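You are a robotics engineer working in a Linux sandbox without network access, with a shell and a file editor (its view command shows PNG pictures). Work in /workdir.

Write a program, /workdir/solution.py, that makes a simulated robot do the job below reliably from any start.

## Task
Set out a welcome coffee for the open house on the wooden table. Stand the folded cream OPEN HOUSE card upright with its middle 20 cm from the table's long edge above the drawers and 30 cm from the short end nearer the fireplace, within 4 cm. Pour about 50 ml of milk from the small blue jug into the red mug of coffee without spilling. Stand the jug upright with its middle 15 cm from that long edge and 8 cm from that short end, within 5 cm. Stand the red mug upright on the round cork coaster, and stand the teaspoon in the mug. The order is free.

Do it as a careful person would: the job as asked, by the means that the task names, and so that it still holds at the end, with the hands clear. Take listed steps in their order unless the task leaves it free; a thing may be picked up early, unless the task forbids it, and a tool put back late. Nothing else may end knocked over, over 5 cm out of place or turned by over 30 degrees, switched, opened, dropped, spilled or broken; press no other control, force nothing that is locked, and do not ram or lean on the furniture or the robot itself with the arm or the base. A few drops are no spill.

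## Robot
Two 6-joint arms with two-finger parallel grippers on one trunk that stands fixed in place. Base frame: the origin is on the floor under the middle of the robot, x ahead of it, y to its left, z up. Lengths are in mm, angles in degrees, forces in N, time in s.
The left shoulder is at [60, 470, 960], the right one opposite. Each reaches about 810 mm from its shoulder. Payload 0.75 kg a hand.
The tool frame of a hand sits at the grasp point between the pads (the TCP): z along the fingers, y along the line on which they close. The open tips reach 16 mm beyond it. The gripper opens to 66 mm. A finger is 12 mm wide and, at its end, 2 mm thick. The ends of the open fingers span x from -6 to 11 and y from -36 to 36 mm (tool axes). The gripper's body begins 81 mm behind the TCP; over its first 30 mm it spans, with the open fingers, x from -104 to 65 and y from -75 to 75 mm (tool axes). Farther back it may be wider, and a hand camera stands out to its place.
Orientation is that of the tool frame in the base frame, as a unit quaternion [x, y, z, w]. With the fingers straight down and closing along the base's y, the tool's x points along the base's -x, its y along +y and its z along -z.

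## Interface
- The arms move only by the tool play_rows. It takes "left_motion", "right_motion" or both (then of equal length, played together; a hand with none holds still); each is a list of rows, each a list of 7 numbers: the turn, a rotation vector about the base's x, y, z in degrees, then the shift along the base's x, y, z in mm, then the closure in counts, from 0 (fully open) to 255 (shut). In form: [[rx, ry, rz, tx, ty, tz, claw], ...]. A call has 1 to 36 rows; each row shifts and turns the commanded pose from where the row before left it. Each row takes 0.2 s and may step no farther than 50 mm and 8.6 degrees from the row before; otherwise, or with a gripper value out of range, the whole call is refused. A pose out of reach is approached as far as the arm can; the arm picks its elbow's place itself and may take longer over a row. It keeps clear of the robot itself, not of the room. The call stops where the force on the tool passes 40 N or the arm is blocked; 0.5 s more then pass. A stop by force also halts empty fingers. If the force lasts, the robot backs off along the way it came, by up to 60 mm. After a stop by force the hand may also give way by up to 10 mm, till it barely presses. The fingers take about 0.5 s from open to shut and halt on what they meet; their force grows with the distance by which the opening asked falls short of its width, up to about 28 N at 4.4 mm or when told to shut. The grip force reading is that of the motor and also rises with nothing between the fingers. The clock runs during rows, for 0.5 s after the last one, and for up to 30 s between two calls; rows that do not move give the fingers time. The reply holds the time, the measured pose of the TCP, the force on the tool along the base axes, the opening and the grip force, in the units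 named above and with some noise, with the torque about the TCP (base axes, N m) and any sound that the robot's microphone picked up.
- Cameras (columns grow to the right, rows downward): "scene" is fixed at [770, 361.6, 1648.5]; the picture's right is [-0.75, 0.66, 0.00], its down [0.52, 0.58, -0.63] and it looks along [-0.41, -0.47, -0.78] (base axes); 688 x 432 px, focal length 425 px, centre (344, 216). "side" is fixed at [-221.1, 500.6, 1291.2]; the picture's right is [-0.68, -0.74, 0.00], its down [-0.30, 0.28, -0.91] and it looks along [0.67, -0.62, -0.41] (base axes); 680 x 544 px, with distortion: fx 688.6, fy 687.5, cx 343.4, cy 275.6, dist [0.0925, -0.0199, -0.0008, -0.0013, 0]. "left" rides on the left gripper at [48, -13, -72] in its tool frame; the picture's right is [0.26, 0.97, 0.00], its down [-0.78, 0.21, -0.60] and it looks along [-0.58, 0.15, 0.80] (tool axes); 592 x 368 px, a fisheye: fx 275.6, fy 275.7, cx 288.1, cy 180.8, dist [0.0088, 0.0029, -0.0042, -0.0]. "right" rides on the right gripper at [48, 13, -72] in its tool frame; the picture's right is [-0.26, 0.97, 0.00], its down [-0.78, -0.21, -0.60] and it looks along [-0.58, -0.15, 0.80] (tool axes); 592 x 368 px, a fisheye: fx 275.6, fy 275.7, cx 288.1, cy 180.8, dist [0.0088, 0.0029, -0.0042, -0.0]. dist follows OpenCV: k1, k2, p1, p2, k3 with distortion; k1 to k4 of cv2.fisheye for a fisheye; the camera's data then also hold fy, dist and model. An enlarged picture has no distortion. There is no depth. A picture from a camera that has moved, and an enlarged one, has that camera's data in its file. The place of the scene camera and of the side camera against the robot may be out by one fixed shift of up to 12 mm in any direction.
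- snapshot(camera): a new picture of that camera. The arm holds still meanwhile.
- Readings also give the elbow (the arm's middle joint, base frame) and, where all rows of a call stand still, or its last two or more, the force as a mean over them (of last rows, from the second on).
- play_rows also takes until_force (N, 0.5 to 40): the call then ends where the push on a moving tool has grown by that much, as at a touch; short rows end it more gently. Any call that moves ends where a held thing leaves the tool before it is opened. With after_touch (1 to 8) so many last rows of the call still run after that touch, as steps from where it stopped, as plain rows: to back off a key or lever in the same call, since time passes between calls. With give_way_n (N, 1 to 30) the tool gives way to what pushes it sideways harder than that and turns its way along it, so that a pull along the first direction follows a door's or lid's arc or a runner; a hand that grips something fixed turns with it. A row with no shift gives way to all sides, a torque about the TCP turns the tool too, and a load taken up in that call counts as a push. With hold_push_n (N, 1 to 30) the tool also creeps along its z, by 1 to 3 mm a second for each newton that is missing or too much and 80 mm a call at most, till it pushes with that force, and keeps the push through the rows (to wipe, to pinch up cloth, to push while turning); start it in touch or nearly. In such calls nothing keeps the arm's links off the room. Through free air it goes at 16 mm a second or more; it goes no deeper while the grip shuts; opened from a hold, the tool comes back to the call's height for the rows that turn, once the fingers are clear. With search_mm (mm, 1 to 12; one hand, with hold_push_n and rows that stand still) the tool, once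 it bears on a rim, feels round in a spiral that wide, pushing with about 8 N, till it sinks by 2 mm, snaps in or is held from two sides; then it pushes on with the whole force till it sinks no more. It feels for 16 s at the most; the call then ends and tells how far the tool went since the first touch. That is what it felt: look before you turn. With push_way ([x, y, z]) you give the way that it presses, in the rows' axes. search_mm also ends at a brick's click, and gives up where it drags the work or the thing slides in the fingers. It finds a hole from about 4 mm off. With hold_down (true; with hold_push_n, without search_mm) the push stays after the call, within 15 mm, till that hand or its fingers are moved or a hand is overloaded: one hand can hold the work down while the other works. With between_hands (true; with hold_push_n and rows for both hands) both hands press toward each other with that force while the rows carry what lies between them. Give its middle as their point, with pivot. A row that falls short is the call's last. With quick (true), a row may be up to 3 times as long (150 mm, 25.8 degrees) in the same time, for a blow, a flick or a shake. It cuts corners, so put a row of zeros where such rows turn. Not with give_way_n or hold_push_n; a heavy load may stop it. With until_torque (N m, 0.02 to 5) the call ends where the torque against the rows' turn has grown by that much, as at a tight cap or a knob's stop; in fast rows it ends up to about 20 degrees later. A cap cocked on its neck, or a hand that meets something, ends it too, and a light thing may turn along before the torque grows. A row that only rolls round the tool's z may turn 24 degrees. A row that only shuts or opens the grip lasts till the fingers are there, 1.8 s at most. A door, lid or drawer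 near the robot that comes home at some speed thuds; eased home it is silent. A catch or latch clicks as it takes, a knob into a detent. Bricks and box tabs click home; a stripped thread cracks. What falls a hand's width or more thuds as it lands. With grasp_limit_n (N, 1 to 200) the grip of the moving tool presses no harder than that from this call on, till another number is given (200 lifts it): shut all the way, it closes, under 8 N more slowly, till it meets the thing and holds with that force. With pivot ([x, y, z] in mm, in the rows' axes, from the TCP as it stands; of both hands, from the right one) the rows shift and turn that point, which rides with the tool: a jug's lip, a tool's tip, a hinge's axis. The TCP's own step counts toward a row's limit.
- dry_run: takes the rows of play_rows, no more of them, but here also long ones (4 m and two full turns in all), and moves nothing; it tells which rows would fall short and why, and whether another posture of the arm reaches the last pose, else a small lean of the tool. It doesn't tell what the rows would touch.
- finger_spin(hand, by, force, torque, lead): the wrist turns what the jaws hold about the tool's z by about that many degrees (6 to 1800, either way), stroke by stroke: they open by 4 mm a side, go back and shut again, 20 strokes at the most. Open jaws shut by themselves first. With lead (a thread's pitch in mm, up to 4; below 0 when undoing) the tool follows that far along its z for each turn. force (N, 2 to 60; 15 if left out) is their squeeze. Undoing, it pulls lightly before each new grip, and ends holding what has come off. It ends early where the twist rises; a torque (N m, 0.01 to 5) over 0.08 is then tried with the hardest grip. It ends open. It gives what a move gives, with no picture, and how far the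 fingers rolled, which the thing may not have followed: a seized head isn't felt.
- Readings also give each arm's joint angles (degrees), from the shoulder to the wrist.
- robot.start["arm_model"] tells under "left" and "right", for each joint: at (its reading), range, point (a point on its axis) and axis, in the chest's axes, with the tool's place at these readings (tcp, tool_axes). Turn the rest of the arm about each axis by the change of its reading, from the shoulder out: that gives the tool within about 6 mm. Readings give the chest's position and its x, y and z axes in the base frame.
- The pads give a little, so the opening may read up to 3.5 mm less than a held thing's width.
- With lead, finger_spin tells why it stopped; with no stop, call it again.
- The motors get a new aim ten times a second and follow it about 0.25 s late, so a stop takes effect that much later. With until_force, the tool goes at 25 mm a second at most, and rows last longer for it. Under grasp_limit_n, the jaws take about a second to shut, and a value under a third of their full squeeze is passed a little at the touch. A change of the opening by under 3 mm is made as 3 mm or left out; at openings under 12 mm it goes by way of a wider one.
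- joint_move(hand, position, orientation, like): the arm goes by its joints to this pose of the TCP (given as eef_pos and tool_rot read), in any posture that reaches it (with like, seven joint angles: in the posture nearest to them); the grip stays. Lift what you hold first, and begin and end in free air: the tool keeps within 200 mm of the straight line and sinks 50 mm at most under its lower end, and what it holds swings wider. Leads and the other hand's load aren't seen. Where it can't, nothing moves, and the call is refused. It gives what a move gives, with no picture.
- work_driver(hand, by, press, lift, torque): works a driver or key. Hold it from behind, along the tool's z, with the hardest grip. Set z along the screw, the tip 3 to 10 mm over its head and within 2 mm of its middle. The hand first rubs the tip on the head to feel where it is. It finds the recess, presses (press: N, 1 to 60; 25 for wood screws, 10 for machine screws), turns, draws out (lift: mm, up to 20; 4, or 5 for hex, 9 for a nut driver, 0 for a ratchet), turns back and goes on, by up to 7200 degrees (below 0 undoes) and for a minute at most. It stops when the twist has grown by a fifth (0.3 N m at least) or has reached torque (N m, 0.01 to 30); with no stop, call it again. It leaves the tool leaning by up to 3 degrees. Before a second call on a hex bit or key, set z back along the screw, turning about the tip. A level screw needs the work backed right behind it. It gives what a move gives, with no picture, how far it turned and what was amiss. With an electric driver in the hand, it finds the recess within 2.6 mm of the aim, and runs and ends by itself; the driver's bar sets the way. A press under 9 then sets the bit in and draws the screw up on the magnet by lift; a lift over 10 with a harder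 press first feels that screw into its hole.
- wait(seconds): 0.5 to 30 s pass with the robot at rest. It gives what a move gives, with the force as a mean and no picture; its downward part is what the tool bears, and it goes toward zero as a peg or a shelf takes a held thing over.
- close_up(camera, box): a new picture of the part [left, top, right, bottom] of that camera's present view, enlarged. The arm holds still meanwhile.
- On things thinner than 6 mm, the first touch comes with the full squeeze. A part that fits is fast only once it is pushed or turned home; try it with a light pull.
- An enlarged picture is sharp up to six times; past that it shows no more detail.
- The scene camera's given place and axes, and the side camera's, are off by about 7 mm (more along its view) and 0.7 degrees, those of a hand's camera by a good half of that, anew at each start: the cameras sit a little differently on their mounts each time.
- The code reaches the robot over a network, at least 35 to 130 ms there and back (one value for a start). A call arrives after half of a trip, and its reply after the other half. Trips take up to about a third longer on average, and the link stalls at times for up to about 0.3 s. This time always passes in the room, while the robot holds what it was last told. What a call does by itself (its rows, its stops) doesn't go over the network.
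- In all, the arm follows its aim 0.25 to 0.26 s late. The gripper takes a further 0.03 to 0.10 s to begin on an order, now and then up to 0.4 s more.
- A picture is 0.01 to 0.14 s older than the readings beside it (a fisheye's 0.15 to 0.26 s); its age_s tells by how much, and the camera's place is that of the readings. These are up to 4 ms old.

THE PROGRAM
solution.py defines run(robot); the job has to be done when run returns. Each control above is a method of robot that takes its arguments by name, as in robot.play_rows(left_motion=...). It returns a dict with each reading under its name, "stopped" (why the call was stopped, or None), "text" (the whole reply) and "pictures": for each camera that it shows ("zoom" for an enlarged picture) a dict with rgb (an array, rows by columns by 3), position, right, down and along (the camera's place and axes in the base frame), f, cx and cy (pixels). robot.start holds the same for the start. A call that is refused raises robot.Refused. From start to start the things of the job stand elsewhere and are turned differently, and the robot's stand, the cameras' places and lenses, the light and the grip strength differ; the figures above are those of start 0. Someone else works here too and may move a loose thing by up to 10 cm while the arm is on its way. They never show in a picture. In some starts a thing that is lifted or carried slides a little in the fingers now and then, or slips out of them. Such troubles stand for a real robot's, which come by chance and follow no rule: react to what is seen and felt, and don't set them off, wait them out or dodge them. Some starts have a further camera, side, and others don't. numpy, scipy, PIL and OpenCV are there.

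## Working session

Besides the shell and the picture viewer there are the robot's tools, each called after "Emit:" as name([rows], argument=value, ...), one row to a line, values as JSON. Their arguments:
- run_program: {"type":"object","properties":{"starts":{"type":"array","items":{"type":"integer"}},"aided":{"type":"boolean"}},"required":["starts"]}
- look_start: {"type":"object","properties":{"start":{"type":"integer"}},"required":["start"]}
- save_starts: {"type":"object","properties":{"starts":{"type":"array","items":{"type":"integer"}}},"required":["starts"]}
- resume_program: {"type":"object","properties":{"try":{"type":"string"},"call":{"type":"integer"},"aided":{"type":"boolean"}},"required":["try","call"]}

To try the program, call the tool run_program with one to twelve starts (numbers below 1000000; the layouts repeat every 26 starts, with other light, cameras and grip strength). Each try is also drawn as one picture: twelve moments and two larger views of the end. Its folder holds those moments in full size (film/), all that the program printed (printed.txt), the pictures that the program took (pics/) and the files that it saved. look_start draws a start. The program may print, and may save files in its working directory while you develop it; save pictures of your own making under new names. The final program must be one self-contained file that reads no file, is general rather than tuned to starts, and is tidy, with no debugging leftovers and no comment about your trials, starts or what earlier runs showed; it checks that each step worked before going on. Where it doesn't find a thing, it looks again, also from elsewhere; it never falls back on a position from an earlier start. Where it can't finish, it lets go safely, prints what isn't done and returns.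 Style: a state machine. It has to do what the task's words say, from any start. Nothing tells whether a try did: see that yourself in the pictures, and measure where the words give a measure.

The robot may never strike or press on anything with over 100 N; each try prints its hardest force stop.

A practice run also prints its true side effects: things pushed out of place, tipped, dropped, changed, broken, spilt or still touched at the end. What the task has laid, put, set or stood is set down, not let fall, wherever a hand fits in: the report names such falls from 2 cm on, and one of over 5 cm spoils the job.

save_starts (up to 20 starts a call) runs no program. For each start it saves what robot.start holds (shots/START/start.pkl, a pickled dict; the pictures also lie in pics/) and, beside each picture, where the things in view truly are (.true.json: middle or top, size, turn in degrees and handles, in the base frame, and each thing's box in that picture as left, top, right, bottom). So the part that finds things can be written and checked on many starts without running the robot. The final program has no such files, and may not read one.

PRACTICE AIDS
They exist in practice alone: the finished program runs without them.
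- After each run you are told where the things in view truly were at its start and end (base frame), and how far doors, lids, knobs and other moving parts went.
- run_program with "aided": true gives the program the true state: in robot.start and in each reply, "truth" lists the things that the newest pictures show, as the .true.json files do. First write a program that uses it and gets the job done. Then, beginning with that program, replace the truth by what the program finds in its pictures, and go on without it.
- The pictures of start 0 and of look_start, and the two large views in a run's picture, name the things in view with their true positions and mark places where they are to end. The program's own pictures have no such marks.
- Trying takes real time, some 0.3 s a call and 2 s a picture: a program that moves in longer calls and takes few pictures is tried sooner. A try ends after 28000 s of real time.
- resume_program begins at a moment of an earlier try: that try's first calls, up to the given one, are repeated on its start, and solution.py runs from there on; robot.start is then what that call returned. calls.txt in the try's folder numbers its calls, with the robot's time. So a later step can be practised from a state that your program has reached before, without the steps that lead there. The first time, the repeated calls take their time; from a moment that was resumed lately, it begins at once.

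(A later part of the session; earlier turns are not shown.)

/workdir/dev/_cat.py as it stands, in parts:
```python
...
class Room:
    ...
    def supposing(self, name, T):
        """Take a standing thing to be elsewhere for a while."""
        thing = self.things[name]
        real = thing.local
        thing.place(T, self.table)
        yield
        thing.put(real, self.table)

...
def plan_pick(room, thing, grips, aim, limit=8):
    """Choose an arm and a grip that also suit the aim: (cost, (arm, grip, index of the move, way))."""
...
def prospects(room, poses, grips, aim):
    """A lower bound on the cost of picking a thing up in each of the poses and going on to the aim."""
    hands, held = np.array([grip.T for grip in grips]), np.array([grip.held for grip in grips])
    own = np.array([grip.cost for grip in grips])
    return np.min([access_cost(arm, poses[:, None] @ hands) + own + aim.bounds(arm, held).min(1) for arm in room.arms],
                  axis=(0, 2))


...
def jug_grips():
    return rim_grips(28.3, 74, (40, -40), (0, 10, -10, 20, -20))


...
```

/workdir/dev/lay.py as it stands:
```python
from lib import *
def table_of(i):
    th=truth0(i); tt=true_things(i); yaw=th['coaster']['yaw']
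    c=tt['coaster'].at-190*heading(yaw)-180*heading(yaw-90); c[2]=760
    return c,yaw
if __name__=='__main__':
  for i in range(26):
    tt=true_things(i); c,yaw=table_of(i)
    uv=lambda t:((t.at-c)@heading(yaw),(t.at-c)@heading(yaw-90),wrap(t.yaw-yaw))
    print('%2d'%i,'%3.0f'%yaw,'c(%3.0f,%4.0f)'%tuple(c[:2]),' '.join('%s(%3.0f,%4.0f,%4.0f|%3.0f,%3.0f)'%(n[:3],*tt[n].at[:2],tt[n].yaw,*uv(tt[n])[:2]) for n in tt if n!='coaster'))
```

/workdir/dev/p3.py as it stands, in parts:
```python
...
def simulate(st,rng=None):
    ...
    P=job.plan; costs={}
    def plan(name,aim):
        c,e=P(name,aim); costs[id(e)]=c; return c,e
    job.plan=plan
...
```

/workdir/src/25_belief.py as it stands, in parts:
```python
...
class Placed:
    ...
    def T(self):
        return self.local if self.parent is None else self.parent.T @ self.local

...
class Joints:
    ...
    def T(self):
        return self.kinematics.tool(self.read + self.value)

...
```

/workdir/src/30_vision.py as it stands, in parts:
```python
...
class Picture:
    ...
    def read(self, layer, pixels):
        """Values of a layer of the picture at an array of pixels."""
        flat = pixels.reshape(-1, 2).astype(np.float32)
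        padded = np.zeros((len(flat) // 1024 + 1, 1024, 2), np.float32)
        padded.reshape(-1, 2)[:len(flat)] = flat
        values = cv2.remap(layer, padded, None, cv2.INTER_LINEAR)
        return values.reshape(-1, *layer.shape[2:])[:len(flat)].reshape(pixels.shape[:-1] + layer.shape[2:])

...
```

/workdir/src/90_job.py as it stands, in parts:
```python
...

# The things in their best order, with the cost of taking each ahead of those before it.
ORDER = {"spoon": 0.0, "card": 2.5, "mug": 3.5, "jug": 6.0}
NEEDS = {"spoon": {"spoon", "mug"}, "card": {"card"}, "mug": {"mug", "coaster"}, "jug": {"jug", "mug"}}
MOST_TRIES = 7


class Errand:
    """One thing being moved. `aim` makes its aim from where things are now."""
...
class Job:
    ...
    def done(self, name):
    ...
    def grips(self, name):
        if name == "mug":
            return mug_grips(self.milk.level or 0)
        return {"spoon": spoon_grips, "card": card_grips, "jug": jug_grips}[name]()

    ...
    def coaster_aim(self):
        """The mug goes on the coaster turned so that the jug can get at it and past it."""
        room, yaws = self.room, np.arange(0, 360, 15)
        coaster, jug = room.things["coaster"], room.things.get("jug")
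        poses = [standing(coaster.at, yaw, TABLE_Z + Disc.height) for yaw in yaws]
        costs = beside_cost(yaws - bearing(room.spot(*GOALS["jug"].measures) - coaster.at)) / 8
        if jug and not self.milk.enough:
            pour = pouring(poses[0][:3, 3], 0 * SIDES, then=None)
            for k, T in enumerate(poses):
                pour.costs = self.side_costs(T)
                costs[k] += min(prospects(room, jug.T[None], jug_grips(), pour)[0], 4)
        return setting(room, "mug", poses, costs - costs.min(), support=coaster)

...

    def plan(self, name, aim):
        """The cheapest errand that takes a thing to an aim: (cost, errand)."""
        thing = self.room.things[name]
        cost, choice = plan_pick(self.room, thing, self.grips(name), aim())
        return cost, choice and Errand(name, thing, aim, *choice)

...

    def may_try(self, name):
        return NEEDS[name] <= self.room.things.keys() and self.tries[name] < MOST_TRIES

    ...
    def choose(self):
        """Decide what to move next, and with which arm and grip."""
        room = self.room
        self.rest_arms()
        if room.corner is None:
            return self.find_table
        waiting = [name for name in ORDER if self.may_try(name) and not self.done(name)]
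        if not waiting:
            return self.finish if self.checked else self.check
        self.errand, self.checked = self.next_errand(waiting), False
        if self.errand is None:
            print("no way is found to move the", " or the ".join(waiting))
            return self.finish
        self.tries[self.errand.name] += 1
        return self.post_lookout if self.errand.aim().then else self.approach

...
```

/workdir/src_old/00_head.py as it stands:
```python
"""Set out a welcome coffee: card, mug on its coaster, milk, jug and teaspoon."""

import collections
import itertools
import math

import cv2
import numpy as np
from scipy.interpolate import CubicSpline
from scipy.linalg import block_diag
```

```bash
cd /workdir; python - <<'E'
def sub(path, old, new, count=1):
    s=open(path).read(); assert old in s, (path, old[:60]); open(path,'w').write(s.replace(old,new,count))
s=open('src/90_job.py').read()
a=s.index('    def plan(self, name, aim):'); b=s.index('    def may_try')
s=s[:a]+'''    def plan(self, name, aim, **options):
        """The cheapest errand that takes a thing to an aim: (cost, errand)."""
        thing, aim = self.room.things[name], functools.partial(aim, name, **options)
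        cost, choice = plan_pick(self.room, thing, self.grips(name), aim())
        return cost, choice and Errand(name, thing, aim, *choice)

    def after(self, errand):
        """Suppose an errand to be done."""
        aim = errand.aim()
        return self.room.supposing(errand.name, aim.then.moves[0, -1] if aim.then else aim.moves[errand.move, -1])

    def plan_to_goal(self, name):
        """Take a thing to its goal, or to a stop from which that is easier: (cost of all stages, first errand)."""
        direct = self.plan(name, self.aim)
        if direct[0] < EASY or name == "spoon":
            return direct
        cost, errand = self.plan(name, self.aside_aim, onward=True)
        if cost < direct[0]:
            with self.after(errand):
                cost += 0.3 + self.tries[name] + self.plan(name, self.aim)[0]
        return min(direct, (cost, errand), key=first)

    def next_errand(self, waiting):
        """Go on with the first waiting thing that can be moved. If that is hard, see whether it gets easier with
        another thing at its goal or set aside."""
        for name in waiting:
            best, at = self.plan_to_goal(name), self.room.things[name].at
            others = [other for other in ("mug", "jug", "card") if other != name and self.may_try(other)]
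            helps = [(0.2, other, self.aim, {}) for other in others if other in waiting]
            helps += [(1.0 + self.tries[other], other, self.aside_aim, {"onward": True, "clear_of": at}) for other in others]
            for extra, other, aim, options in helps:
                if best[0] > EASY + extra:
                    cost, errand = self.plan(other, aim, **options)
                    if errand:
                        with self.after(errand):
                            best = min(best, (extra + max(0, cost - EASY) + self.plan_to_goal(name)[0], errand), key=first)
            if best[0] < np.inf:
                return best[1]
        return None

'''+s[b:]
s=s.replace('''# The things in their best order, with the cost of taking each ahead of those before it.
ORDER = {"spoon": 0.0, "card": 2.5, "mug": 3.5, "jug": 6.0}
NEEDS = {"spoon": {"spoon", "mug"}, "card": {"card"}, "mug": {"mug", "coaster"}, "jug": {"jug", "mug"}}
MOST_TRIES = 7
''','''# The things in their best order, with what has to be found for each.
NEEDS = {"spoon": {"spoon", "mug"}, "card": {"card"}, "mug": {"mug", "coaster"}, "jug": {"jug", "mug"}}
MOST_TRIES = 7
# A plan that costs less than this is taken without looking for another.
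EASY = 1.6
''').replace('for name in ORDER if','for name in NEEDS if')
s=s.replace('costs[k] += min(prospects(room, jug.T[None], jug_grips(), pour)[0], 4)','costs[k] += 3 * min(prospects(room, jug.T[None], jug_grips(), pour)[0], 3)')
open('src/90_job.py','w').write(s)
for f in ('dev/p3.py','dev/p4.py'):
    s=open(f).read().replace('in ORDER','in NEEDS').replace('''def plan(name,aim):
        c,e=P(name,aim); costs[id(e)]=c; return c,e''','''def plan(name,aim,**k):
        c,e=P(name,aim,**k)
        if e: e.cost=c
        return c,e''').replace('costs[id(e)]','e.cost'); open(f,'w').write(s)
E
cd dev; export OMP_NUM_THREADS=1; python -c "import lib"; (timeout 570 python p3.py "range(0,13)" > /tmp/a.txt 2>&1 & timeout 570 python p3.py "range(13,26)" > /tmp/b.txt 2>&1; wait); cat /tmp/a.txt /tmp/b.txt
```

```text
 0 | spo l 1.5 b120 | mug l 1.4 h20 ASIDE | car r 2.0 h19 lean25/16 ASIDE off161 | car l 1.6 h19 lean41/8 off0 | mug l 0.6 h23 | jug l 1.6 h23 side240 off0 t52
 1 | spo l 0.6 b-10 | car l 1.3 h20 lean28/0 off0 | mug l 0.0 h23 | jug l 1.0 h23 side240 off0 t3
 2 | spo l 0.5 b-0 | car l 1.6 h19 lean30/8 off0 | mug l 0.0 h23 | jug l 1.4 h23 side270 off0 t7
 3 | spo l 0.7 b30 | car l 0.7 h20 lean28/0 off0 | mug l 0.1 h23 | jug l 0.8 h23 side240 off0 t3
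 4 | spo l 0.8 b-20 | car r 1.0 h20 lean40/0 off11 | mug l 0.0 h23 | jug l 1.3 h23 side230 off0 t3
 5 | spo l 0.7 b30 | mug l 0.1 h23 | car r 0.6 h20 lean28/0 ASIDE off149 | car l 0.2 h20 lean15/0 off0 | jug l 1.3 h23 side240 off0 t12
 6 | spo l 0.7 b20 | car l 0.4 h20 lean40/0 off0 | mug l 0.1 h23 | jug l 1.3 h23 side220 off0 t4
 7 | spo r 0.7 b20 | car r 0.0 h20 lean0/0 off0 | mug r 0.0 h23 | jug r 0.9 h23 side120 off0 t3
 8 | spo l 1.0 b-70 | mug l 0.1 h23 | car l 0.6 h20 lean28/0 ASIDE off145 | car l 1.0 h20 lean15/0 off0 | jug l 1.4 h23 side230 off0 t20
 9 | spo l 0.6 b10 | car l 0.6 h20 lean28/0 off0 | mug l 0.3 h23 | jug l 1.4 h23 side230 off0 t4
10 | spo l 0.8 b-40 | mug l 0.1 h23 | car r 0.5 h20 lean28/0 ASIDE off145 | car l 0.3 h20 lean15/0 off0 | jug l 1.0 h23 side240 off0 t10
11 | spo r 0.7 b30 | car r 0.0 h20 lean0/0 off0 | mug r 0.0 h23 | jug r 0.9 h23 side130 off0 t4
12 | spo l 0.6 b10 | car l 1.0 h20 lean15/0 off0 | mug l 0.4 h23 | jug l 1.5 h23 side230 off0 t5
13 | spo l 0.6 b10 | car l 1.0 h20 lean40/0 off0 | mug l 0.1 h23 | jug l 1.1 h23 side230 off0 t4
14 | spo l 0.8 b40 | mug l 0.5 h23 | car r 1.3 h20 lean30/8 ASIDE off145 | car l 0.2 h20 lean15/0 off0 | jug l 1.4 h23 side250 off0 t24
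15 | spo l 0.5 b-0 | car l 0.8 h20 lean30/8 off0 | mug l 0.0 h23 | jug l 1.3 h23 side240 off0 t4
16 | spo l 1.0 b-80 | mug l 0.1 h23 | car r 3.4 h20 lean50/0 off22 | jug l 0.8 h23 side240 off0 t33
17 | spo l 0.6 b10 | car r 0.5 h20 lean28/0 ASIDE off149 | car l 0.7 h20 lean15/0 off0 | mug l 0.1 h23 | jug l 1.4 h23 side250 off0 t7
18 | spo l 0.6 b10 | car l 1.5 h20 lean41/8 off0 | mug l 0.1 h23 | jug l 1.0 h23 side240 off0 t3
19 | spo l 0.6 b-0 | mug l 0.0 h23 | car r 1.6 h20 lean50/0 ASIDE off145 | car l 0.2 h20 lean15/0 off0 | jug l 1.4 h23 side270 off0 t36
20 | spo l 0.6 b0 | car l 0.7 h20 lean15/0 off0 | mug l 0.1 h23 | jug l 0.7 h23 side240 off0 t3
21 | spo l 0.5 b-0 | car l 0.9 h20 lean50/0 off0 | mug l 0.2 h23 | jug l 1.5 h23 side270 off0 t5
22 | spo l 0.6 b-10 | car l 1.5 h20 lean25/16 off0 | mug l 0.0 h23 | jug l 1.3 h23 side240 off0 t5
23 | spo l 0.5 b0 | car l 0.4 h20 lean40/0 off0 | mug l 0.2 h23 | jug l 1.1 h23 side240 off0 t4
24 | spo l 0.9 b70 | car l 1.4 h20 lean15/0 off0 | mug l 0.2 h23 | jug l 1.4 h23 side230 off0 t4
25 | spo l 0.9 b70 | mug l 0.2 h23 | car l 0.6 h20 lean15/0 off0 | jug l 1.4 h23 side240 off0 t7
```

```bash
cd /workdir && ls && cat build.sh && wc -l src/*.py && cat src/00_head.py src/10_geometry.py src/20_shapes.py
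```

```text
__pycache__
build.sh
dev
m1.png
m2.png
pics
runs
shots
solution.py
src
src_old
start0
#!/bin/bash
# build.sh : solution.py = parts.  build.sh dev/hooks.py : with the logging hooks appended
cd /workdir
cat src/*.py $@ > solution.py
python -m py_compile solution.py && wc -l solution.py
    14 src/00_head.py
   126 src/10_geometry.py
   236 src/20_shapes.py
    85 src/25_belief.py
   337 src/30_vision.py
   139 src/40_arm.py
   152 src/45_motion.py
   256 src/50_room.py
   273 src/60_plan.py
    89 src/65_grips.py
   502 src/90_job.py
  2209 total
"""Set out a welcome coffee: card, mug on its coaster, milk, jug and teaspoon."""

import collections
import contextlib
import functools
import itertools
import math

import cv2
import numpy as np
from scipy.interpolate import CubicSpline
from scipy.linalg import block_diag
from scipy.spatial.distance import cdist

# ----------------------------------------------------------------------------
# Geometry. Millimetres and degrees; a pose is a 4 x 4 matrix.
# ----------------------------------------------------------------------------

UP = np.array([0.0, 0.0, 1.0])


def first(pair):
    return pair[0]


def unit(v):
    v = np.asarray(v, float)
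    return v / np.maximum(np.linalg.norm(v, axis=-1, keepdims=True), 1e-9)


def length(v):
    return float(np.linalg.norm(v))


def rot(vector):
    return cv2.Rodrigues(np.radians(np.asarray(vector, float)))[0]


def rot_x(angle):
    c, s = math.cos(math.radians(angle)), math.sin(math.radians(angle))
    return np.array([[1, 0, 0], [0, c, -s], [0, s, c]])


def rot_y(angle):
    c, s = math.cos(math.radians(angle)), math.sin(math.radians(angle))
    return np.array([[c, 0, s], [0, 1, 0], [-s, 0, c]])


def rot_z(angle):
    c, s = math.cos(math.radians(angle)), math.sin(math.radians(angle))
    return np.array([[c, -s, 0], [s, c, 0], [0, 0, 1]])


def rotvec(R):
    return np.degrees(cv2.Rodrigues(np.ascontiguousarray(R, dtype=float))[0].ravel())


def pose(R=None, p=(0, 0, 0)):
    T = np.eye(4)
    if R is not None:
        T[:3, :3] = R
    T[:3, 3] = p
    return T


def inv(T):
    return pose(T[:3, :3].T, -T[:3, :3].T @ T[:3, 3])


def apply(T, points):
    return np.asarray(points, float) @ T[:3, :3].T + T[:3, 3]


def shifted(T, by):
    return pose(None, by) @ T


def backed(T, distance):
    return T @ pose(None, [0, 0, -distance])


def twisted(T, twist):
    """The pose turned about its own origin by twist[:3], then shifted by twist[3:]."""
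    return pose(rot(twist[:3]) @ T[:3, :3], T[:3, 3] + twist[3:])


def twist_between(A, B):
    return np.r_[rotvec(B[:3, :3] @ A[:3, :3].T), B[:3, 3] - A[:3, 3]]


def blend(A, B, share):
    return twisted(A, share * twist_between(A, B))


def heading(angle):
    return rot_z(angle)[:, 0]


def bearing(v):
    return math.degrees(math.atan2(v[1], v[0]))


def wrap(angle):
    return (angle + 180) % 360 - 180


def lean(T):
    """How far the z axis of a pose is from upright."""
    return math.degrees(math.acos(np.clip(T[2, 2], -1, 1)))


def yaw_of(T):
    return np.degrees(np.arctan2(T[..., 1, 0], T[..., 0, 0]))


def standing(xy, yaw, z):
    return pose(rot_z(yaw), [xy[0], xy[1], z])


def tool_axes(z, x_hint):
    z = unit(z)
    x = unit(x_hint - z * (z @ x_hint))
    return np.column_stack([x, np.cross(z, x), z])


def polyline(points, spacing):
    """Evenly spread points along a polyline."""
    points = np.asarray(points, float)
    run = np.r_[0, np.cumsum(np.linalg.norm(np.diff(points, axis=0), axis=1))]
    at = np.linspace(0, run[-1], max(2, int(run[-1] / spacing) + 1))
    return np.stack([np.interp(at, run, c) for c in points.T], -1)


def square_grid(radius, step):
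    """Level offsets that fill a square."""
    ticks = np.arange(-round(radius / step), round(radius / step) + 1) * step
    x, y = np.meshgrid(ticks, ticks)
    return np.stack([x.ravel(), y.ravel(), 0.0 * x.ravel()], -1)


# ----------------------------------------------------------------------------
# Colours and shapes of the things. A shape has its origin on the table.
# ----------------------------------------------------------------------------

TABLE_Z = 760.0


def tint(rgb, kind):
    """How much colours look like a material, from 0 to 1."""
    r, g, b = rgb[..., 0] + 10, rgb[..., 1] + 10, rgb[..., 2] + 10
    if kind == "blue":
        like = ((b - r) / (b + r) + 0.12) / 0.55
    elif kind == "red":
        like = ((r - g - np.abs(g - b)) / (r + g) - 0.07) / 0.3
    elif kind == "white":
        like = np.log(np.minimum(np.minimum(r, g), b) / 65) / 1.2
    elif kind == "dark":
        like = np.log(135 / np.maximum(np.maximum(r, g), b)) / 0.8
    else:
        warm, yellow = np.log(r / g), np.log(g / b)
        lit = np.clip((g - 35) / 45, 0, 1)
        if kind == "cork":
            like = np.clip((yellow - warm + 0.04) / 0.17, 0, 1) * np.clip((yellow - 0.1) / 0.15, 0, 1) * lit
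        elif kind == "cream":
            off = 1.5 * np.maximum(warm - 0.09, 0) + 2 * np.maximum(-warm - 0.04, 0)
            like = (np.minimum(yellow - warm, 0.12) - off + 0.2) / 0.3 * lit
        else:
            like = (0.5 - warm - yellow) / 0.4
    return np.clip(like, 0, 1)


def contrast(inside, outside, kind):
    """How much two colours look like the inner and the outer side of a material's outline, up to 1."""
    if kind == "shiny":
        return np.minimum(np.abs(np.log((inside + 20) / (outside + 20))).max(-1) / 0.7, 1)
    return tint(inside, kind) - tint(outside, kind)


class Skin:
    """A smooth surface, given as a grid of points that closes round its second axis."""

    def __init__(self, grid, kind):
        self.kind = kind
        self.points = grid
        self.normals = unit(np.cross(np.roll(grid, -1, 1) - np.roll(grid, 1, 1), np.gradient(grid, axis=0)))

    def outline(self, eye):
        p, n = self.points, self.normals
        facing = (n * (p - eye)).sum(-1)
        found = []
        for a, b in (((p, n, facing), [np.roll(x, -1, 1) for x in (p, n, facing)]),
                     ([x[:-1] for x in (p, n, facing)], [x[1:] for x in (p, n, facing)])):
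            at = a[2] * b[2] < 0
            w = (a[2][at] / (a[2][at] - b[2][at]))[:, None]
            found.append([a[k][at] * (1 - w) + b[k][at] * w for k in (0, 1)])
        return np.vstack([f[0] for f in found]), unit(np.vstack([f[1] for f in found]))


class Edge:
    """The border of a flat patch of colour that is seen from the side `face`, or from both."""

    def __init__(self, corners, kind, face=None, spacing=4.0):
        self.kind, self.face = kind, face
        loop = np.vstack([corners, corners[:1]]).astype(float)
        line = polyline(loop, spacing)
        self.points = (line[1:] + line[:-1]) / 2
        self.along = unit(np.diff(line, axis=0))
        self.normal = unit(np.cross(loop[:-1], loop[1:]).sum(0))

    def outline(self, eye):
        view = eye - self.points
        side = np.sign(view @ self.normal)
        keep = np.ones(len(view), bool) if self.face is None else view @ self.face > 0
        return self.points[keep], unit(np.cross(self.along, view) * side[:, None])[keep]


def circle(radius, z, count=72):
    a = np.linspace(0, 2 * np.pi, count, endpoint=False)
    return np.stack([radius * np.cos(a), radius * np.sin(a), z + 0 * a], -1)


def lathe(profile, bulge=None):
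    profile = np.asarray(profile, float)
    rings = np.vstack([polyline(profile[k:k + 2], 3.0)[:-1] for k in range(len(profile) - 1)] + [profile[-1:]])
    a = np.linspace(-np.pi, np.pi, 72, endpoint=False)[None]
    z = rings[:, :1] + 0 * a
    r = rings[:, 1:] + (bulge(z, a) if bulge else 0)
    return np.stack([r * np.cos(a), r * np.sin(a), z], -1)


def level_gap(across, up):
    """Signed distance from a body, given how far outside it a point is sideways and in height."""
    return np.hypot(np.maximum(across, 0), np.maximum(up, 0)) + np.minimum(np.maximum(across, up), 0)


class Vessel:
    """A round body with a ring handle toward its x axis."""

    turns, turn_step, blob_error, extent = 360, 8, 44, 56.0

    def __init__(self, kind, profile, handle, thick, wide, bulge=None, rim=None):
        self.kind, self.profile = kind, np.array(profile, float)
        self.height, self.radius = self.profile.max(0)
        self.middle = np.array([0, 0, self.height / 2])
        curve = CubicSpline(np.linspace(0, 1, len(handle)), handle)
        t, a = np.linspace(0, 1, 27), np.linspace(0, 2 * np.pi, 16, endpoint=False)[None]
        x, z = curve(t).T[:, :, None]
        dx, dz = unit(curve(t, 1)).T[:, :, None]
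        tube = np.stack([x + thick * dz * np.cos(a), wide * np.sin(a) + 0 * x, z - thick * dx * np.cos(a)], -1)
        self.handle, self.tube = np.hstack([x, 0 * x, z])[::2], (thick + wide) / 2
        self.body = [Skin(lathe(profile, bulge), kind)]
        if rim:
            self.body.append(Edge(circle(rim, self.height), "white", UP, 3.0))
        self.parts = self.body + [Skin(tube, kind)]
        self.cloud = np.vstack([self.body[0].points[1::4, ::6].reshape(-1, 3), self.body[0].points[-2, ::6],
                                tube[::3, ::4].reshape(-1, 3)])

    def bulk(self, p):
        across = np.hypot(p[..., 0], p[..., 1]) - np.interp(p[..., 2], *self.profile[1:-1].T)
        return level_gap(across, np.maximum(-p[..., 2], p[..., 2] - self.height))

    def gap(self, p):
        to_handle = np.sqrt(((p[..., None, :] - self.handle) ** 2).sum(-1).min(-1))
        return np.minimum(self.bulk(p), to_handle - self.tube)


class Disc:
    """The coaster."""

    kind, radius, height = "cork", 50.0, 6.0
    turns, turn_step, blob_error, extent = 0, 1, 20, 50.0
    middle = np.array([0, 0, 6.0])

    def __init__(self):
        self.parts = self.body = [Skin(lathe([(0, 48), (0.5, 50), (5.3, 50), (6, 49)]), "cork")]
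        self.cloud = circle(self.radius, self.height, 24)

    def gap(self, p):
        return level_gap(np.hypot(p[..., 0], p[..., 1]) - self.radius, p[..., 2] - self.height)

    bulk = gap


class Tent:
    """The folded card, with its ridge along x."""

    kind, radius, height = "cream", 35.0, 55.0
    turns, turn_step, blob_error, extent = 180, 6, 20, 50.0
    middle = np.array([0, 0, 28.0])
    half_length, half_base = 45.0, 23.0

    def __init__(self):
        x, h = self.half_length, self.height
        sides = [np.array([[-x, y, 0], [x, y, 0], [x, 0, h], [-x, 0, h]]) for y in (self.half_base, -self.half_base)]
        self.parts = self.body = [Edge(s, "cream", np.array([0, h * np.sign(s[0, 1]), self.half_base])) for s in sides]
        self.cloud = np.vstack([part.points[::3] for part in self.parts] + sides)

    def gap(self, p):
        slope = math.atan2(self.half_base, self.height)
        across = np.abs(p[..., 1]) * math.cos(slope) + (p[..., 2] - self.height) * math.sin(slope)
        up = np.maximum(p[..., 2] - self.height, -p[..., 2])
        return level_gap(np.maximum(across, up), np.abs(p[..., 0]) - self.half_length)

    bulk = gap


class Spoon:
    """The teaspoon, with its origin under the bowl and its handle toward x."""

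    radius, height = 14.0, 14.0
    turns, turn_step, blob_error, extent = 360, 3, 8, 120.0
    middle, tip = np.array([0, 0, 10.0]), np.array([-22, 0, 11.0])
    # Along the spoon: x, half width, height of the edge.
    stations = np.array([(-22.0, 1.3, 11.1), (-19.0, 7.2, 11.2), (-11.7, 11.4, 11.1), (-1.6, 14.2, 10.7),
                         (8.5, 14.0, 10.7), (16.7, 10.2, 11.7), (22.6, 2.9, 13.0), (35.3, 1.8, 13.6), (60.1, 2.9, 9.2),
                         (84.8, 4.0, 4.2), (109.7, 4.6, 1.9), (115.7, 4.1, 2.7), (117.6, 1.6, 3.1)])

    def __init__(self, kind, shown_from=-22):
        self.kind = kind
        shown = self.stations[self.stations[:, 0] >= shown_from]
        self.parts = self.body = [Edge(np.vstack([shown * [1, -1, 1], shown[::-1]]), kind)]
        self.cloud = np.vstack([self.parts[0].points[::2], shown[:1] * [1, 0, 0]])

    def gap(self, p):
        x, half, top = self.stations.T
        across = np.abs(p[..., 1]) - np.interp(p[..., 0], x, half)
        along = np.maximum(x[0] - p[..., 0], p[..., 0] - x[-1])
        return level_gap(np.maximum(across, along), np.abs(p[..., 2] - np.interp(p[..., 0], x, top) + 3) - 3)

    def bulk(self, p):
        return np.full(p.shape[:-1], 99.0)


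class Slab:
    """The plate of the robot's trunk."""

    middle, half, extent = np.array([-14.0, 0, 800]), np.array([188.0, 604, 37]), 640.0
    cloud = middle + half * np.array(list(itertools.product((1, -1), repeat=3)))

    def gap(self, p):
        beyond = np.abs(p - self.middle) - self.half
        return level_gap(beyond[..., :2].max(-1), beyond[..., 2])

    bulk = gap


def spout(z, angle):
    return 8.5 * np.clip((z - 81.8) / 18.2, 0, 1) * np.exp(-((np.pi - np.abs(angle)) / 0.34) ** 2)


# Profiles are pairs of height and radius; handles are pairs of distance from the axis and height.
JUG = Vessel("blue",
             profile=[(0, 23.0), (0.3, 26.1), (1.5, 27.5), (10, 30.5), (20, 33.9), (30, 36.7), (38, 37.5), (46, 36.4),
                      (56, 34.2), (66, 31.9), (76, 30.0), (84, 29.7), (92, 30.2), (98.5, 31.1), (99.7, 30.9), (100, 29.0)],
             handle=[(33.0, 29.8), (50.4, 33.0), (60.5, 42.9), (69.3, 56.6), (68.9, 74.4), (53.3, 87.0), (30.0, 83.0)],
             thick=4.3, wide=6.6, bulge=spout)
MUG = Vessel("red",
             profile=[(0, 32.0), (0.5, 34.8), (2, 37.0), (5, 38.0), (20, 38.3), (50, 38.9), (93, 39.6), (94.6, 39.5),
                      (95, 37.0)],
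             handle=[(37.3, 21.4), (54.6, 24.4), (65.4, 39.0), (70.8, 52.0), (69.0, 67.2), (57.1, 79.9), (38.0, 76.2)],
             thick=4.6, wide=7.3, rim=38.5)
JUG_LIP, MUG_BORE, MUG_FLOOR = np.array([-39.0, 0, 100]), 35.5, 7.0
SHAPES = {"jug": JUG, "mug": MUG, "coaster": Disc(), "card": Tent(), "spoon": Spoon("steel")}
# Off the table the spoon mirrors whatever is round it, and in the mug only its handle shows.
HELD_SPOON, DIPPED_SPOON = Spoon("shiny"), Spoon("shiny", shown_from=60)


def spoon_in_mug(turn, slope, foot=None):
    """The spoon's pose in the mug, leaning toward `turn` with its tip `foot` behind the middle of the floor.
    Without `foot` it rests on the rim."""
    if foot is None:
        foot = (MUG.height - MUG_FLOOR) * math.tan(math.radians(slope)) - MUG_BORE + 8
    R = rot_y(slope - 90)
    return pose(rot_z(turn)) @ pose(R, [-foot, 0, MUG_FLOOR + 1] - R @ Spoon.tip)
```

```bash
cd /workdir && cat src/25_belief.py src/30_vision.py
```

```text
# ----------------------------------------------------------------------------
# Estimation. Cameras, joints and things each have six numbers that are fitted together.
# ----------------------------------------------------------------------------

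class Placed:
    """A pose under estimation: a guess, relative to a parent if there is one, and its correction."""

    def __init__(self, guess, parent=None):
        self.put(guess, parent)

    def put(self, guess, parent=None):
        self.guess, self.parent, self.value = guess, parent, np.zeros(6)

    @property
    def local(self):
        return self.guess @ pose(rot(self.value[:3]), self.value[3:])

    @property
    def T(self):
        return self.local if self.parent is None else self.parent.T @ self.local

    @property
    def at(self):
        return self.T[:3, 3]

    def rides_on(self, other):
        return self is other or isinstance(self.parent, Placed) and self.parent.rides_on(other)

    def lever(self):
        """The twist about the base's origin for one unit of each number of the correction."""
        T = self.T
        R = T[:3, :3]
        return np.block([[R, 0 * R], [np.radians(np.cross(T[:3, 3], R.T).T), R]])


class Joints:
    """An arm's joint readings, with the offsets between them and the true angles as the correction."""

    parent = None

    def __init__(self, kinematics):
        self.kinematics, self.read, self.value = kinematics, np.zeros(6), np.zeros(6)

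    @property
    def T(self):
        return self.kinematics.tool(self.read + self.value)

    def lever(self):
        return self.kinematics.jacobian(self.read + self.value, np.zeros(3))


class Belief:
    """The joint Gaussian distribution of the corrections."""

    def __init__(self):
        self.blocks, self.mean, self.cov = [], np.zeros(0), np.zeros((0, 0))

    def dismiss(self, block):
        keep = np.repeat([b is not block for b in self.blocks], 6).astype(bool)
        self.blocks = [b for b in self.blocks if b is not block]
        self.mean, self.cov = self.mean[keep], self.cov[keep][:, keep]

    def admit(self, block, spread):
        """Estimate a block afresh, with these standard deviations about its present value."""
        self.dismiss(block)
        self.blocks.append(block)
        self.mean, self.cov = np.r_[self.mean, block.value], block_diag(self.cov, np.diag(np.square(spread)))

    @property
    def values(self):
        return np.concatenate([b.value for b in self.blocks])

    def assume(self, values):
        for block, value in zip(self.blocks, values.reshape(-1, 6)):
            block.value = value.copy()

    def lever(self, placed):
        L = np.zeros((6, len(self.blocks), 6))
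        while placed is not None:
            if placed in self.blocks:
                L[:, self.blocks.index(placed)] = placed.lever()
            placed = placed.parent
        return L.reshape(6, -1)


# ----------------------------------------------------------------------------
# Vision: outlines of the shapes are laid over the pictures and fitted to edges.
# ----------------------------------------------------------------------------

class Thing(Placed):
    def __init__(self, shape, guess, parent=None):
        super().__init__(guess, parent)
        self.shape = shape

    def place(self, T, parent):
        self.put(inv(parent.T) @ T, parent)

    @property
    def yaw(self):
        return yaw_of(self.T)

    @property
    def cloud(self):
        return apply(self.T, self.shape.cloud)

    def gap(self, points):
        return self.shape.gap(apply(inv(self.T), points))

    def hides(self, points, eye):
        """Which of the points lie behind this thing."""
        back = inv(self.T)
        p, eye = apply(back, points), apply(back, eye)
        way = unit(eye - p)
        nearest = ((self.shape.middle - p) * way).sum(-1, keepdims=True)
        depth = np.clip(nearest + np.linspace(-1, 1, 15) * self.shape.extent, 4, np.linalg.norm(eye - p, axis=-1)[:, None])
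        return self.shape.bulk(p[:, None] + way[:, None] * depth[..., None]).min(1, initial=99) < 0.5

    def outline(self, eye, parts=None):
        """Each part with the points and outward normals of its visible outline."""
        T = self.T
        local = apply(inv(T), eye)
        for part in parts or self.shape.parts:
            p, n = part.outline(local)
            depth = np.arange(-90, 91, 6.0) if isinstance(part, Skin) else np.arange(6, 91, 6.0)
            ray = (p + 1.5 * n)[:, None] + unit(local - p)[:, None] * depth[:, None]
            keep = self.shape.bulk(ray).min(1) > (0 if isinstance(part, Skin) else -2)
            if keep.any():
                yield part, apply(T, p[keep]), n[keep] @ T[:3, :3].T


def camera_pose(data):
    u, _, v = np.linalg.svd(np.column_stack([data["right"], data["down"], data["along"]]))
    return pose(u @ v, data["position"])


class Picture:
    """A picture, its lens and the estimated place of its camera."""

    def __init__(self, data, camera):
        self.camera = camera
        self.rgb = cv2.GaussianBlur(np.asarray(data["rgb"], np.float32), (0, 0), 0.6)
        self.focal = np.array([data["f"], data.get("fy", data["f"])], float)
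        self.centre = np.array([data["cx"], data["cy"]], float)
        self.model, self.dist = data.get("model"), data.get("dist")
        self.free = np.zeros(self.rgb.shape[:2], np.float32)
        self.free[3:-3, 3:-3] = 1
        if self.model == "fisheye":
            v, u = np.indices(self.free.shape)
            self.free[np.hypot(u - self.centre[0], v - self.centre[1]) > 1.08 * self.focal[0]] = 0
        self.tints = {}
        self.refresh()

    def refresh(self):
        self.T = self.camera.T
        self.eye = self.T[:3, 3]

    def project(self, points):
        q = (np.asarray(points, float) - self.eye) @ self.T[:3, :3]
        if self.model == "fisheye":
            r = np.maximum(np.hypot(q[..., 0], q[..., 1]), 1e-9)
            angle = np.arctan2(r, q[..., 2])
            bent = angle * np.polyval([*self.dist[::-1], 1], np.minimum(angle, 1.3) ** 2)
            xy = q[..., :2] * (bent / r)[..., None]
        else:
            xy = np.clip(q[..., :2] / np.maximum(q[..., 2:], 1e-3), -20, 20)
            if self.model:
                k1, k2, p1, p2, k3 = self.dist
                x, y = xy[..., 0], xy[..., 1]
                r2 = np.minimum(x * x + y * y, 1.0)
                gain = np.polyval([k3, k2, k1, 1], r2)
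                xy = np.stack([x * gain + 2 * p1 * x * y + p2 * (r2 + 2 * x * x),
                               y * gain + 2 * p2 * x * y + p1 * (r2 + 2 * y * y)], -1)
        return xy * self.focal + self.centre

    def pixel_size(self, points):
        return np.linalg.norm(np.asarray(points) - self.eye, axis=-1) / self.focal[0]

    def hide(self, clouds):
        """Leave out what lies behind these convex bodies."""
        for cloud in clouds:
            ahead = cloud[(cloud - self.eye) @ self.T[:3, 2] > 10]
            if len(ahead) > 2:
                hull = cv2.convexHull(np.round(self.project(ahead)).astype(np.int32))
                cv2.fillConvexPoly(self.free, hull, 0)
                cv2.polylines(self.free, [hull], True, 0, 5)

    def read(self, layer, pixels):
        """Values of a layer of the picture at an array of pixels."""
        flat = pixels.reshape(-1, 2).astype(np.float32)
        padded = np.zeros((len(flat) // 1024 + 1, 1024, 2), np.float32)
        padded.reshape(-1, 2)[:len(flat)] = flat
        values = cv2.remap(layer, padded, None, cv2.INTER_LINEAR)
        return values.reshape(-1, *layer.shape[2:])[:len(flat)].reshape(pixels.shape[:-1] + layer.shape[2:])

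    def likeness(self, kind, points):
        """The tint at points of the room, and whether they are in view."""
        if kind not in self.tints:
            self.tints[kind] = cv2.GaussianBlur(tint(self.rgb, kind), (0, 0), 0.7)
        pixels = self.project(points)
        return self.read(self.tints[kind], pixels), self.read(self.free, pixels) > 0.99

    def parted(self, kind, inside, outside):
        """The contrast between pairs of points on the two sides of an outline; zero where they are out of view."""
        if kind == "shiny":
            pixels = self.project(np.stack([inside, outside]))
            return contrast(*self.read(self.rgb, pixels), kind) * (self.read(self.free, pixels) > 0.99).all(0)
        like, seen = self.likeness(kind, np.stack([inside, outside]))
        return (like[0] - like[1]) * seen.all(0)

    def edges(self, kind, points, normals, reach):
        """How far along its normal, within reach (mm), each outline point meets the edge of its colour."""
        size = self.pixel_size(points)
        step = np.maximum(size / 2, reach / 24)[:, None]
        ticks = np.arange(-32, 33)
        pixels = self.project(points[:, None] + normals[:, None] * (step * ticks)[..., None])
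        rgb, free = self.read(self.rgb, pixels), self.read(self.free, pixels) > 0.99
        offsets = step * ticks[4:-4]
        limit = np.maximum(reach, 2 * size)[:, None]
        drop = contrast(rgb[:, :-8], rgb[:, 8:], kind) * (free[:, :-8] & free[:, 8:] & (np.abs(offsets) <= limit))
        rows = np.arange(len(points))
        best = np.argmax(drop * (1 - 0.4 * (offsets / limit) ** 2), axis=1)
        slope = np.linalg.norm(rgb[:, 2:-6] - rgb[:, 6:-2], axis=-1) * (np.abs(np.arange(57) - best[:, None]) <= 4)
        peak = np.maximum(slope - 0.65 * slope.max(1, keepdims=True), 0) + 1e-9
        return (peak * offsets).sum(1) / peak.sum(1), drop[rows, best] > 0.22, free[:, 28] & free[:, 36]


def agreement(picture, thing, twists, parts=None, slack=2.2):
    """How well the outline parts the thing's colour from the ground, with the thing moved by each of
    many twists about the base's origin."""
    total, count = np.zeros(len(twists)), 0
    for part, p, n in thing.outline(picture.eye, parts):
        share = len(p)
        keep = np.linspace(0, share - 1, min(50, share)).astype(int)
        p, n = p[keep], n[keep] * np.maximum(slack, 1.3 * picture.pixel_size(p[keep]))[:, None]
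        moved = p + twists[:, None, 3:]
        if twists[:, :3].any():
            moved = moved + np.cross(np.radians(twists[:, None, :3]), p)
        total += share * picture.parted(part.kind, moved - n, moved + n).mean(1)
        count += share
    return total / max(count, 1)


def slides(radius, step):
    grid = square_grid(radius, step)
    return np.hstack([0 * grid, grid])


def sweep(pictures, shape, start, radius, step=4.0):
    """Slide and turn a shape to where its outline agrees best with the pictures: (score, pose)."""
    tried = slides(radius, step)
    if isinstance(shape, (Vessel, Disc)):
        scores = sum(agreement(p, Thing(shape, start), tried, shape.body, 0.7 * step) for p in pictures)
        start = twisted(start, tried[scores.argmax()])
        tried = slides(2, 2)
    best = -np.inf, None
    for angle in np.arange(0, shape.turns or 1, shape.turn_step):
        trial = Thing(shape, start @ pose(rot_z(angle)))
        scores = sum(agreement(p, trial, tried) for p in pictures)
        if scores.max() > best[0]:
            best = scores.max(), twisted(trial.T, tried[scores.argmax()])
    return best


def search(pictures, shape, around, radius, tries=4):
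    """The likeliest place of a shape on the level through `around`: (score, pose)."""
    step = 4.0
    spots = square_grid(radius, step) + around
    side = math.isqrt(len(spots))
    blobs = np.zeros((side, side), np.float32)
    for picture in pictures:
        like, seen = picture.likeness(shape.kind, spots + shape.middle)
        like = (like * seen).reshape(side, side)
        sigma = 0.55 * shape.radius / step
        blobs += cv2.GaussianBlur(like, (0, 0), sigma) - cv2.GaussianBlur(like, (0, 0), 2.2 * sigma)
    peaks = np.flatnonzero((blobs == cv2.dilate(blobs, np.ones((9, 9)))) & (blobs > 0.03))
    found = [sweep(pictures, shape, pose(None, spots[k]), shape.blob_error)
             for k in peaks[np.argsort(-blobs.ravel()[peaks])][:tries]]
    return max(found, key=first, default=(0.0, None))


def swing(pictures, thing):
    """Turn and slide a held thing between the fingers to where it agrees best with the pictures: (score, pose)."""
    hand = thing.parent.T
    across = square_grid(8, 2.0)[:, [0, 2, 1]] @ hand[:3, :3].T
    tried, best = np.hstack([0 * across, across]), (-np.inf, None)
    for angle in range(-36, 37, 2):
        trial = Thing(thing.shape, hand @ pose(rot_y(angle)) @ thing.local)
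        scores = sum(agreement(p, trial, tried) for p in pictures) - 0.006 * np.linalg.norm(across, axis=1) - 0.002 * abs(angle)
        if scores.max() > best[0]:
            best = scores.max(), twisted(trial.T, tried[scores.argmax()])
    return best


def align(belief, picture, things, cov):
    """Try places for a camera that is known only roughly (cov: of its twist), and take the one that agrees best."""
    cov = cov + 1e-6 * np.eye(6)
    random = np.random.default_rng(0)
    best, root = np.zeros(6), np.linalg.cholesky(cov)
    picture.refresh()
    for scale, count in ((1.3, 1200), (0.6, 400), (0.3, 300), (0.15, 200)):
        twists = np.vstack([best, best + scale * random.standard_normal((count, 6)) @ root.T])
        scores = sum(agreement(picture, t, -twists, slack=1.5 + 2.5 * scale) for t in things)
        scores -= 0.008 * (np.linalg.solve(root, twists.T) ** 2).sum(0)
        best = twists[scores.argmax()]
    own = picture.camera
    while own not in belief.blocks:
        own = own.parent
    own.value = own.value + np.linalg.solve(own.lever(), best)
    picture.refresh()


def adjust(belief, pictures, things, reaches=(7, 5, 3.5, 2.5, 1.8, 1.5), blockers=()):
    """Fit the belief's values to the edges in the pictures. Returns the covariance after the fit and,
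    by thing, picture and part, the shares of the outline that met an edge and that were in view."""
    prior = np.linalg.inv(belief.cov)
    for reach in reaches:
        shares = [np.zeros((len(pictures), len(thing.shape.parts), 2)) for thing in things]
        found = [(np.zeros((0, len(prior))), *np.zeros((3, 0)))]
        levers = [belief.lever(thing) for thing in things]
        for i, picture in enumerate(pictures):
            picture.refresh()
            own = belief.lever(picture.camera)
            for j, thing in enumerate(things):
                outline = list(thing.outline(picture.eye))
                whole = sum(len(p) for _, p, _ in outline)
                for part, p, n in outline:
                    count = max(len(p), 15)
                    keep = picture.read(picture.free, picture.project(p)) > 0.99
                    for other in blockers:
                        if other is not thing and keep.any():
                            keep[keep] = ~other.hides(p[keep], picture.eye)
                    if not keep.any():
                        continue
                    p, n = p[keep], n[keep]
                    offset, met, seen = picture.edges(part.kind, p, n, reach)
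                    sigma = np.hypot(0.5 * picture.pixel_size(p), 0.35)
                    close = met & seen & (np.abs(offset) < 2.5 * sigma)
                    shares[j][i, thing.shape.parts.index(part)] = close.sum() / count, seen.sum() / count
                    rows = np.hstack([np.radians(np.cross(p, n)), n])[met] @ (levers[j] - own)
                    found.append((rows, offset[met], sigma[met], np.full(met.sum(), min(1.0, 50 / whole))))
        A, want, sigma, weight = map(np.concatenate, zip(*found))
        step = np.zeros(len(prior))
        for scale in (0.8 * reach, 0.5 * reach, 0.3 * reach, 0.25 * reach):
            w = weight / sigma ** 2 / (1 + ((A @ step - want) / np.maximum(scale, 1.3 * sigma)) ** 2) ** 2
            cov = np.linalg.inv(prior + A.T @ (A * w[:, None]))
            step = cov @ (prior @ (belief.mean - belief.values) + A.T @ (w * want))
        belief.assume(belief.values + step)
    for picture in pictures:
        picture.refresh()
    return (cov + cov.T) / 2, shares


def find_corner(pictures, inside, blockers):
    """The corner of the table on the robot's side of the points `inside`, from the edges that the pictures
    agree on at the table's height. Returns (score, pose): x runs from the long edge inward, y outward along
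    the long edge."""
    step, centre = 3.0, np.r_[inside.mean(0)[:2], TABLE_Z]
    grid = square_grid(540, step) + centre
    side = math.isqrt(len(grid))
    maps = []
    for picture in pictures:
        pixels = picture.project(grid)
        seen = (picture.read(picture.free, pixels) > 0.99) & (picture.pixel_size(grid) < 3.5)
        for thing in blockers:
            shadow = thing.cloud
            share = (picture.eye[2] - TABLE_Z) / np.maximum(picture.eye[2] - shadow[:, 2:], 10)
            shadow = (picture.eye + (shadow - picture.eye) * share - grid[0])[:, :2] / step
            seen &= cv2.fillConvexPoly(np.ones((side, side), np.uint8), cv2.convexHull(shadow.astype(np.int32)), 0).ravel() > 0
        colour = np.log(picture.read(picture.rgb, pixels) + 15)
        maps.append(np.column_stack([colour, seen]).astype(np.float32).reshape(side, side, 4))
    best, middle = (0.0, None), (side - 1) / 2
    outward = bearing(centre)
    for yaw in np.arange(outward - 70, outward + 70, 1.5):
        sums = np.zeros((2, 2, side, side), np.float32)
        for flat in maps:
            turned = cv2.warpAffine(flat, cv2.getRotationMatrix2D((middle, middle), yaw, 1), (side, side))
            for k, run in enumerate(((1, 13), (13, 1))):
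                smooth = cv2.blur(turned, run)
                a, b = np.roll(smooth, 1, 1 - k), np.roll(smooth, -1, 1 - k)
                seen = np.minimum(a[..., 3], b[..., 3]) > 0.995
                sums[k] += np.minimum(np.abs(a - b)[..., :3].max(-1) / 0.3, 1) * seen, seen
        edge = sums[:, 0] / (sums[:, 1] + 0.7)
        long_edge = cv2.boxFilter(edge[0], -1, (1, 170), anchor=(0, 169), borderType=cv2.BORDER_CONSTANT)
        short_edge = cv2.boxFilter(edge[1], -1, (110, 1), anchor=(0, 0), borderType=cv2.BORDER_CONSTANT)
        frame = standing(centre, yaw, TABLE_Z)
        local = apply(inv(frame), inside)
        ticks = (np.arange(side) - middle) * step
        room_x, room_y = local[:, 0].min() - ticks[None], ticks[:, None] - local[:, 1].max()
        score = (long_edge + short_edge) * ((room_x > 8) & (room_x < 200) & (room_y > 8) & (room_y < 200))
        row, column = np.unravel_index(score.argmax(), score.shape)
        if score.max() > best[0]:
            best = score.max(), frame @ pose(None, [ticks[column], ticks[row], 0])
    return best


LEVELS = np.arange(30, 88, 0.25)


def waterline(picture, mug, blockers):
    """For each of the levels, how clearly the mug's far wall changes there from the drink to bare china."""
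    picture.camera, mug, belief = Placed(picture.T), Thing(MUG, mug.T), Belief()
    belief.admit(mug, [0.3, 0.3, 1, 2, 2, 2])
    adjust(belief, [picture], [mug], (4, 2.5, 1.5, 1))
    eye = apply(inv(mug.T), picture.eye)
    ring = np.array([MUG_BORE * heading(bearing(eye) + a) for a in range(116, 245, 4)])
    wall = ring + np.arange(LEVELS[0] - 1, LEVELS[-1] + 1.1, 0.25)[:, None, None] * UP
    mouth = wall + (eye - wall) * (MUG.height - wall[..., 2:]) / (eye[2] - wall[..., 2:])
    points = apply(mug.T, wall)
    pixels = picture.project(points)
    seen = (np.hypot(mouth[..., 0], mouth[..., 1]) < MUG_BORE - 1.5) & (picture.read(picture.free, pixels) > 0.99)
    for thing in blockers:
        hidden = thing.hides(points[::8].reshape(-1, 3), picture.eye).reshape(-1, len(ring))
        seen &= ~np.repeat(hidden, 8, 0)[:len(wall)]
    if not seen[-24:].any():
        return np.zeros(len(LEVELS))
    red, _, blue = np.moveaxis(np.log(picture.read(picture.rgb, pixels) + 20), -1, 0)
    warm = red - blue
    china = np.median(warm[-24:][seen[-24:]])
    step = np.clip(np.maximum((warm[:-8] - warm[8:]) / 0.25, (blue[8:] - blue[:-8]) / 0.8), 0, 1)
    return (step * np.clip(1.6 - np.abs(warm[8:] - china) / 0.2, 0, 1) * seen[8:] * seen[:-8]).mean(1)
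```

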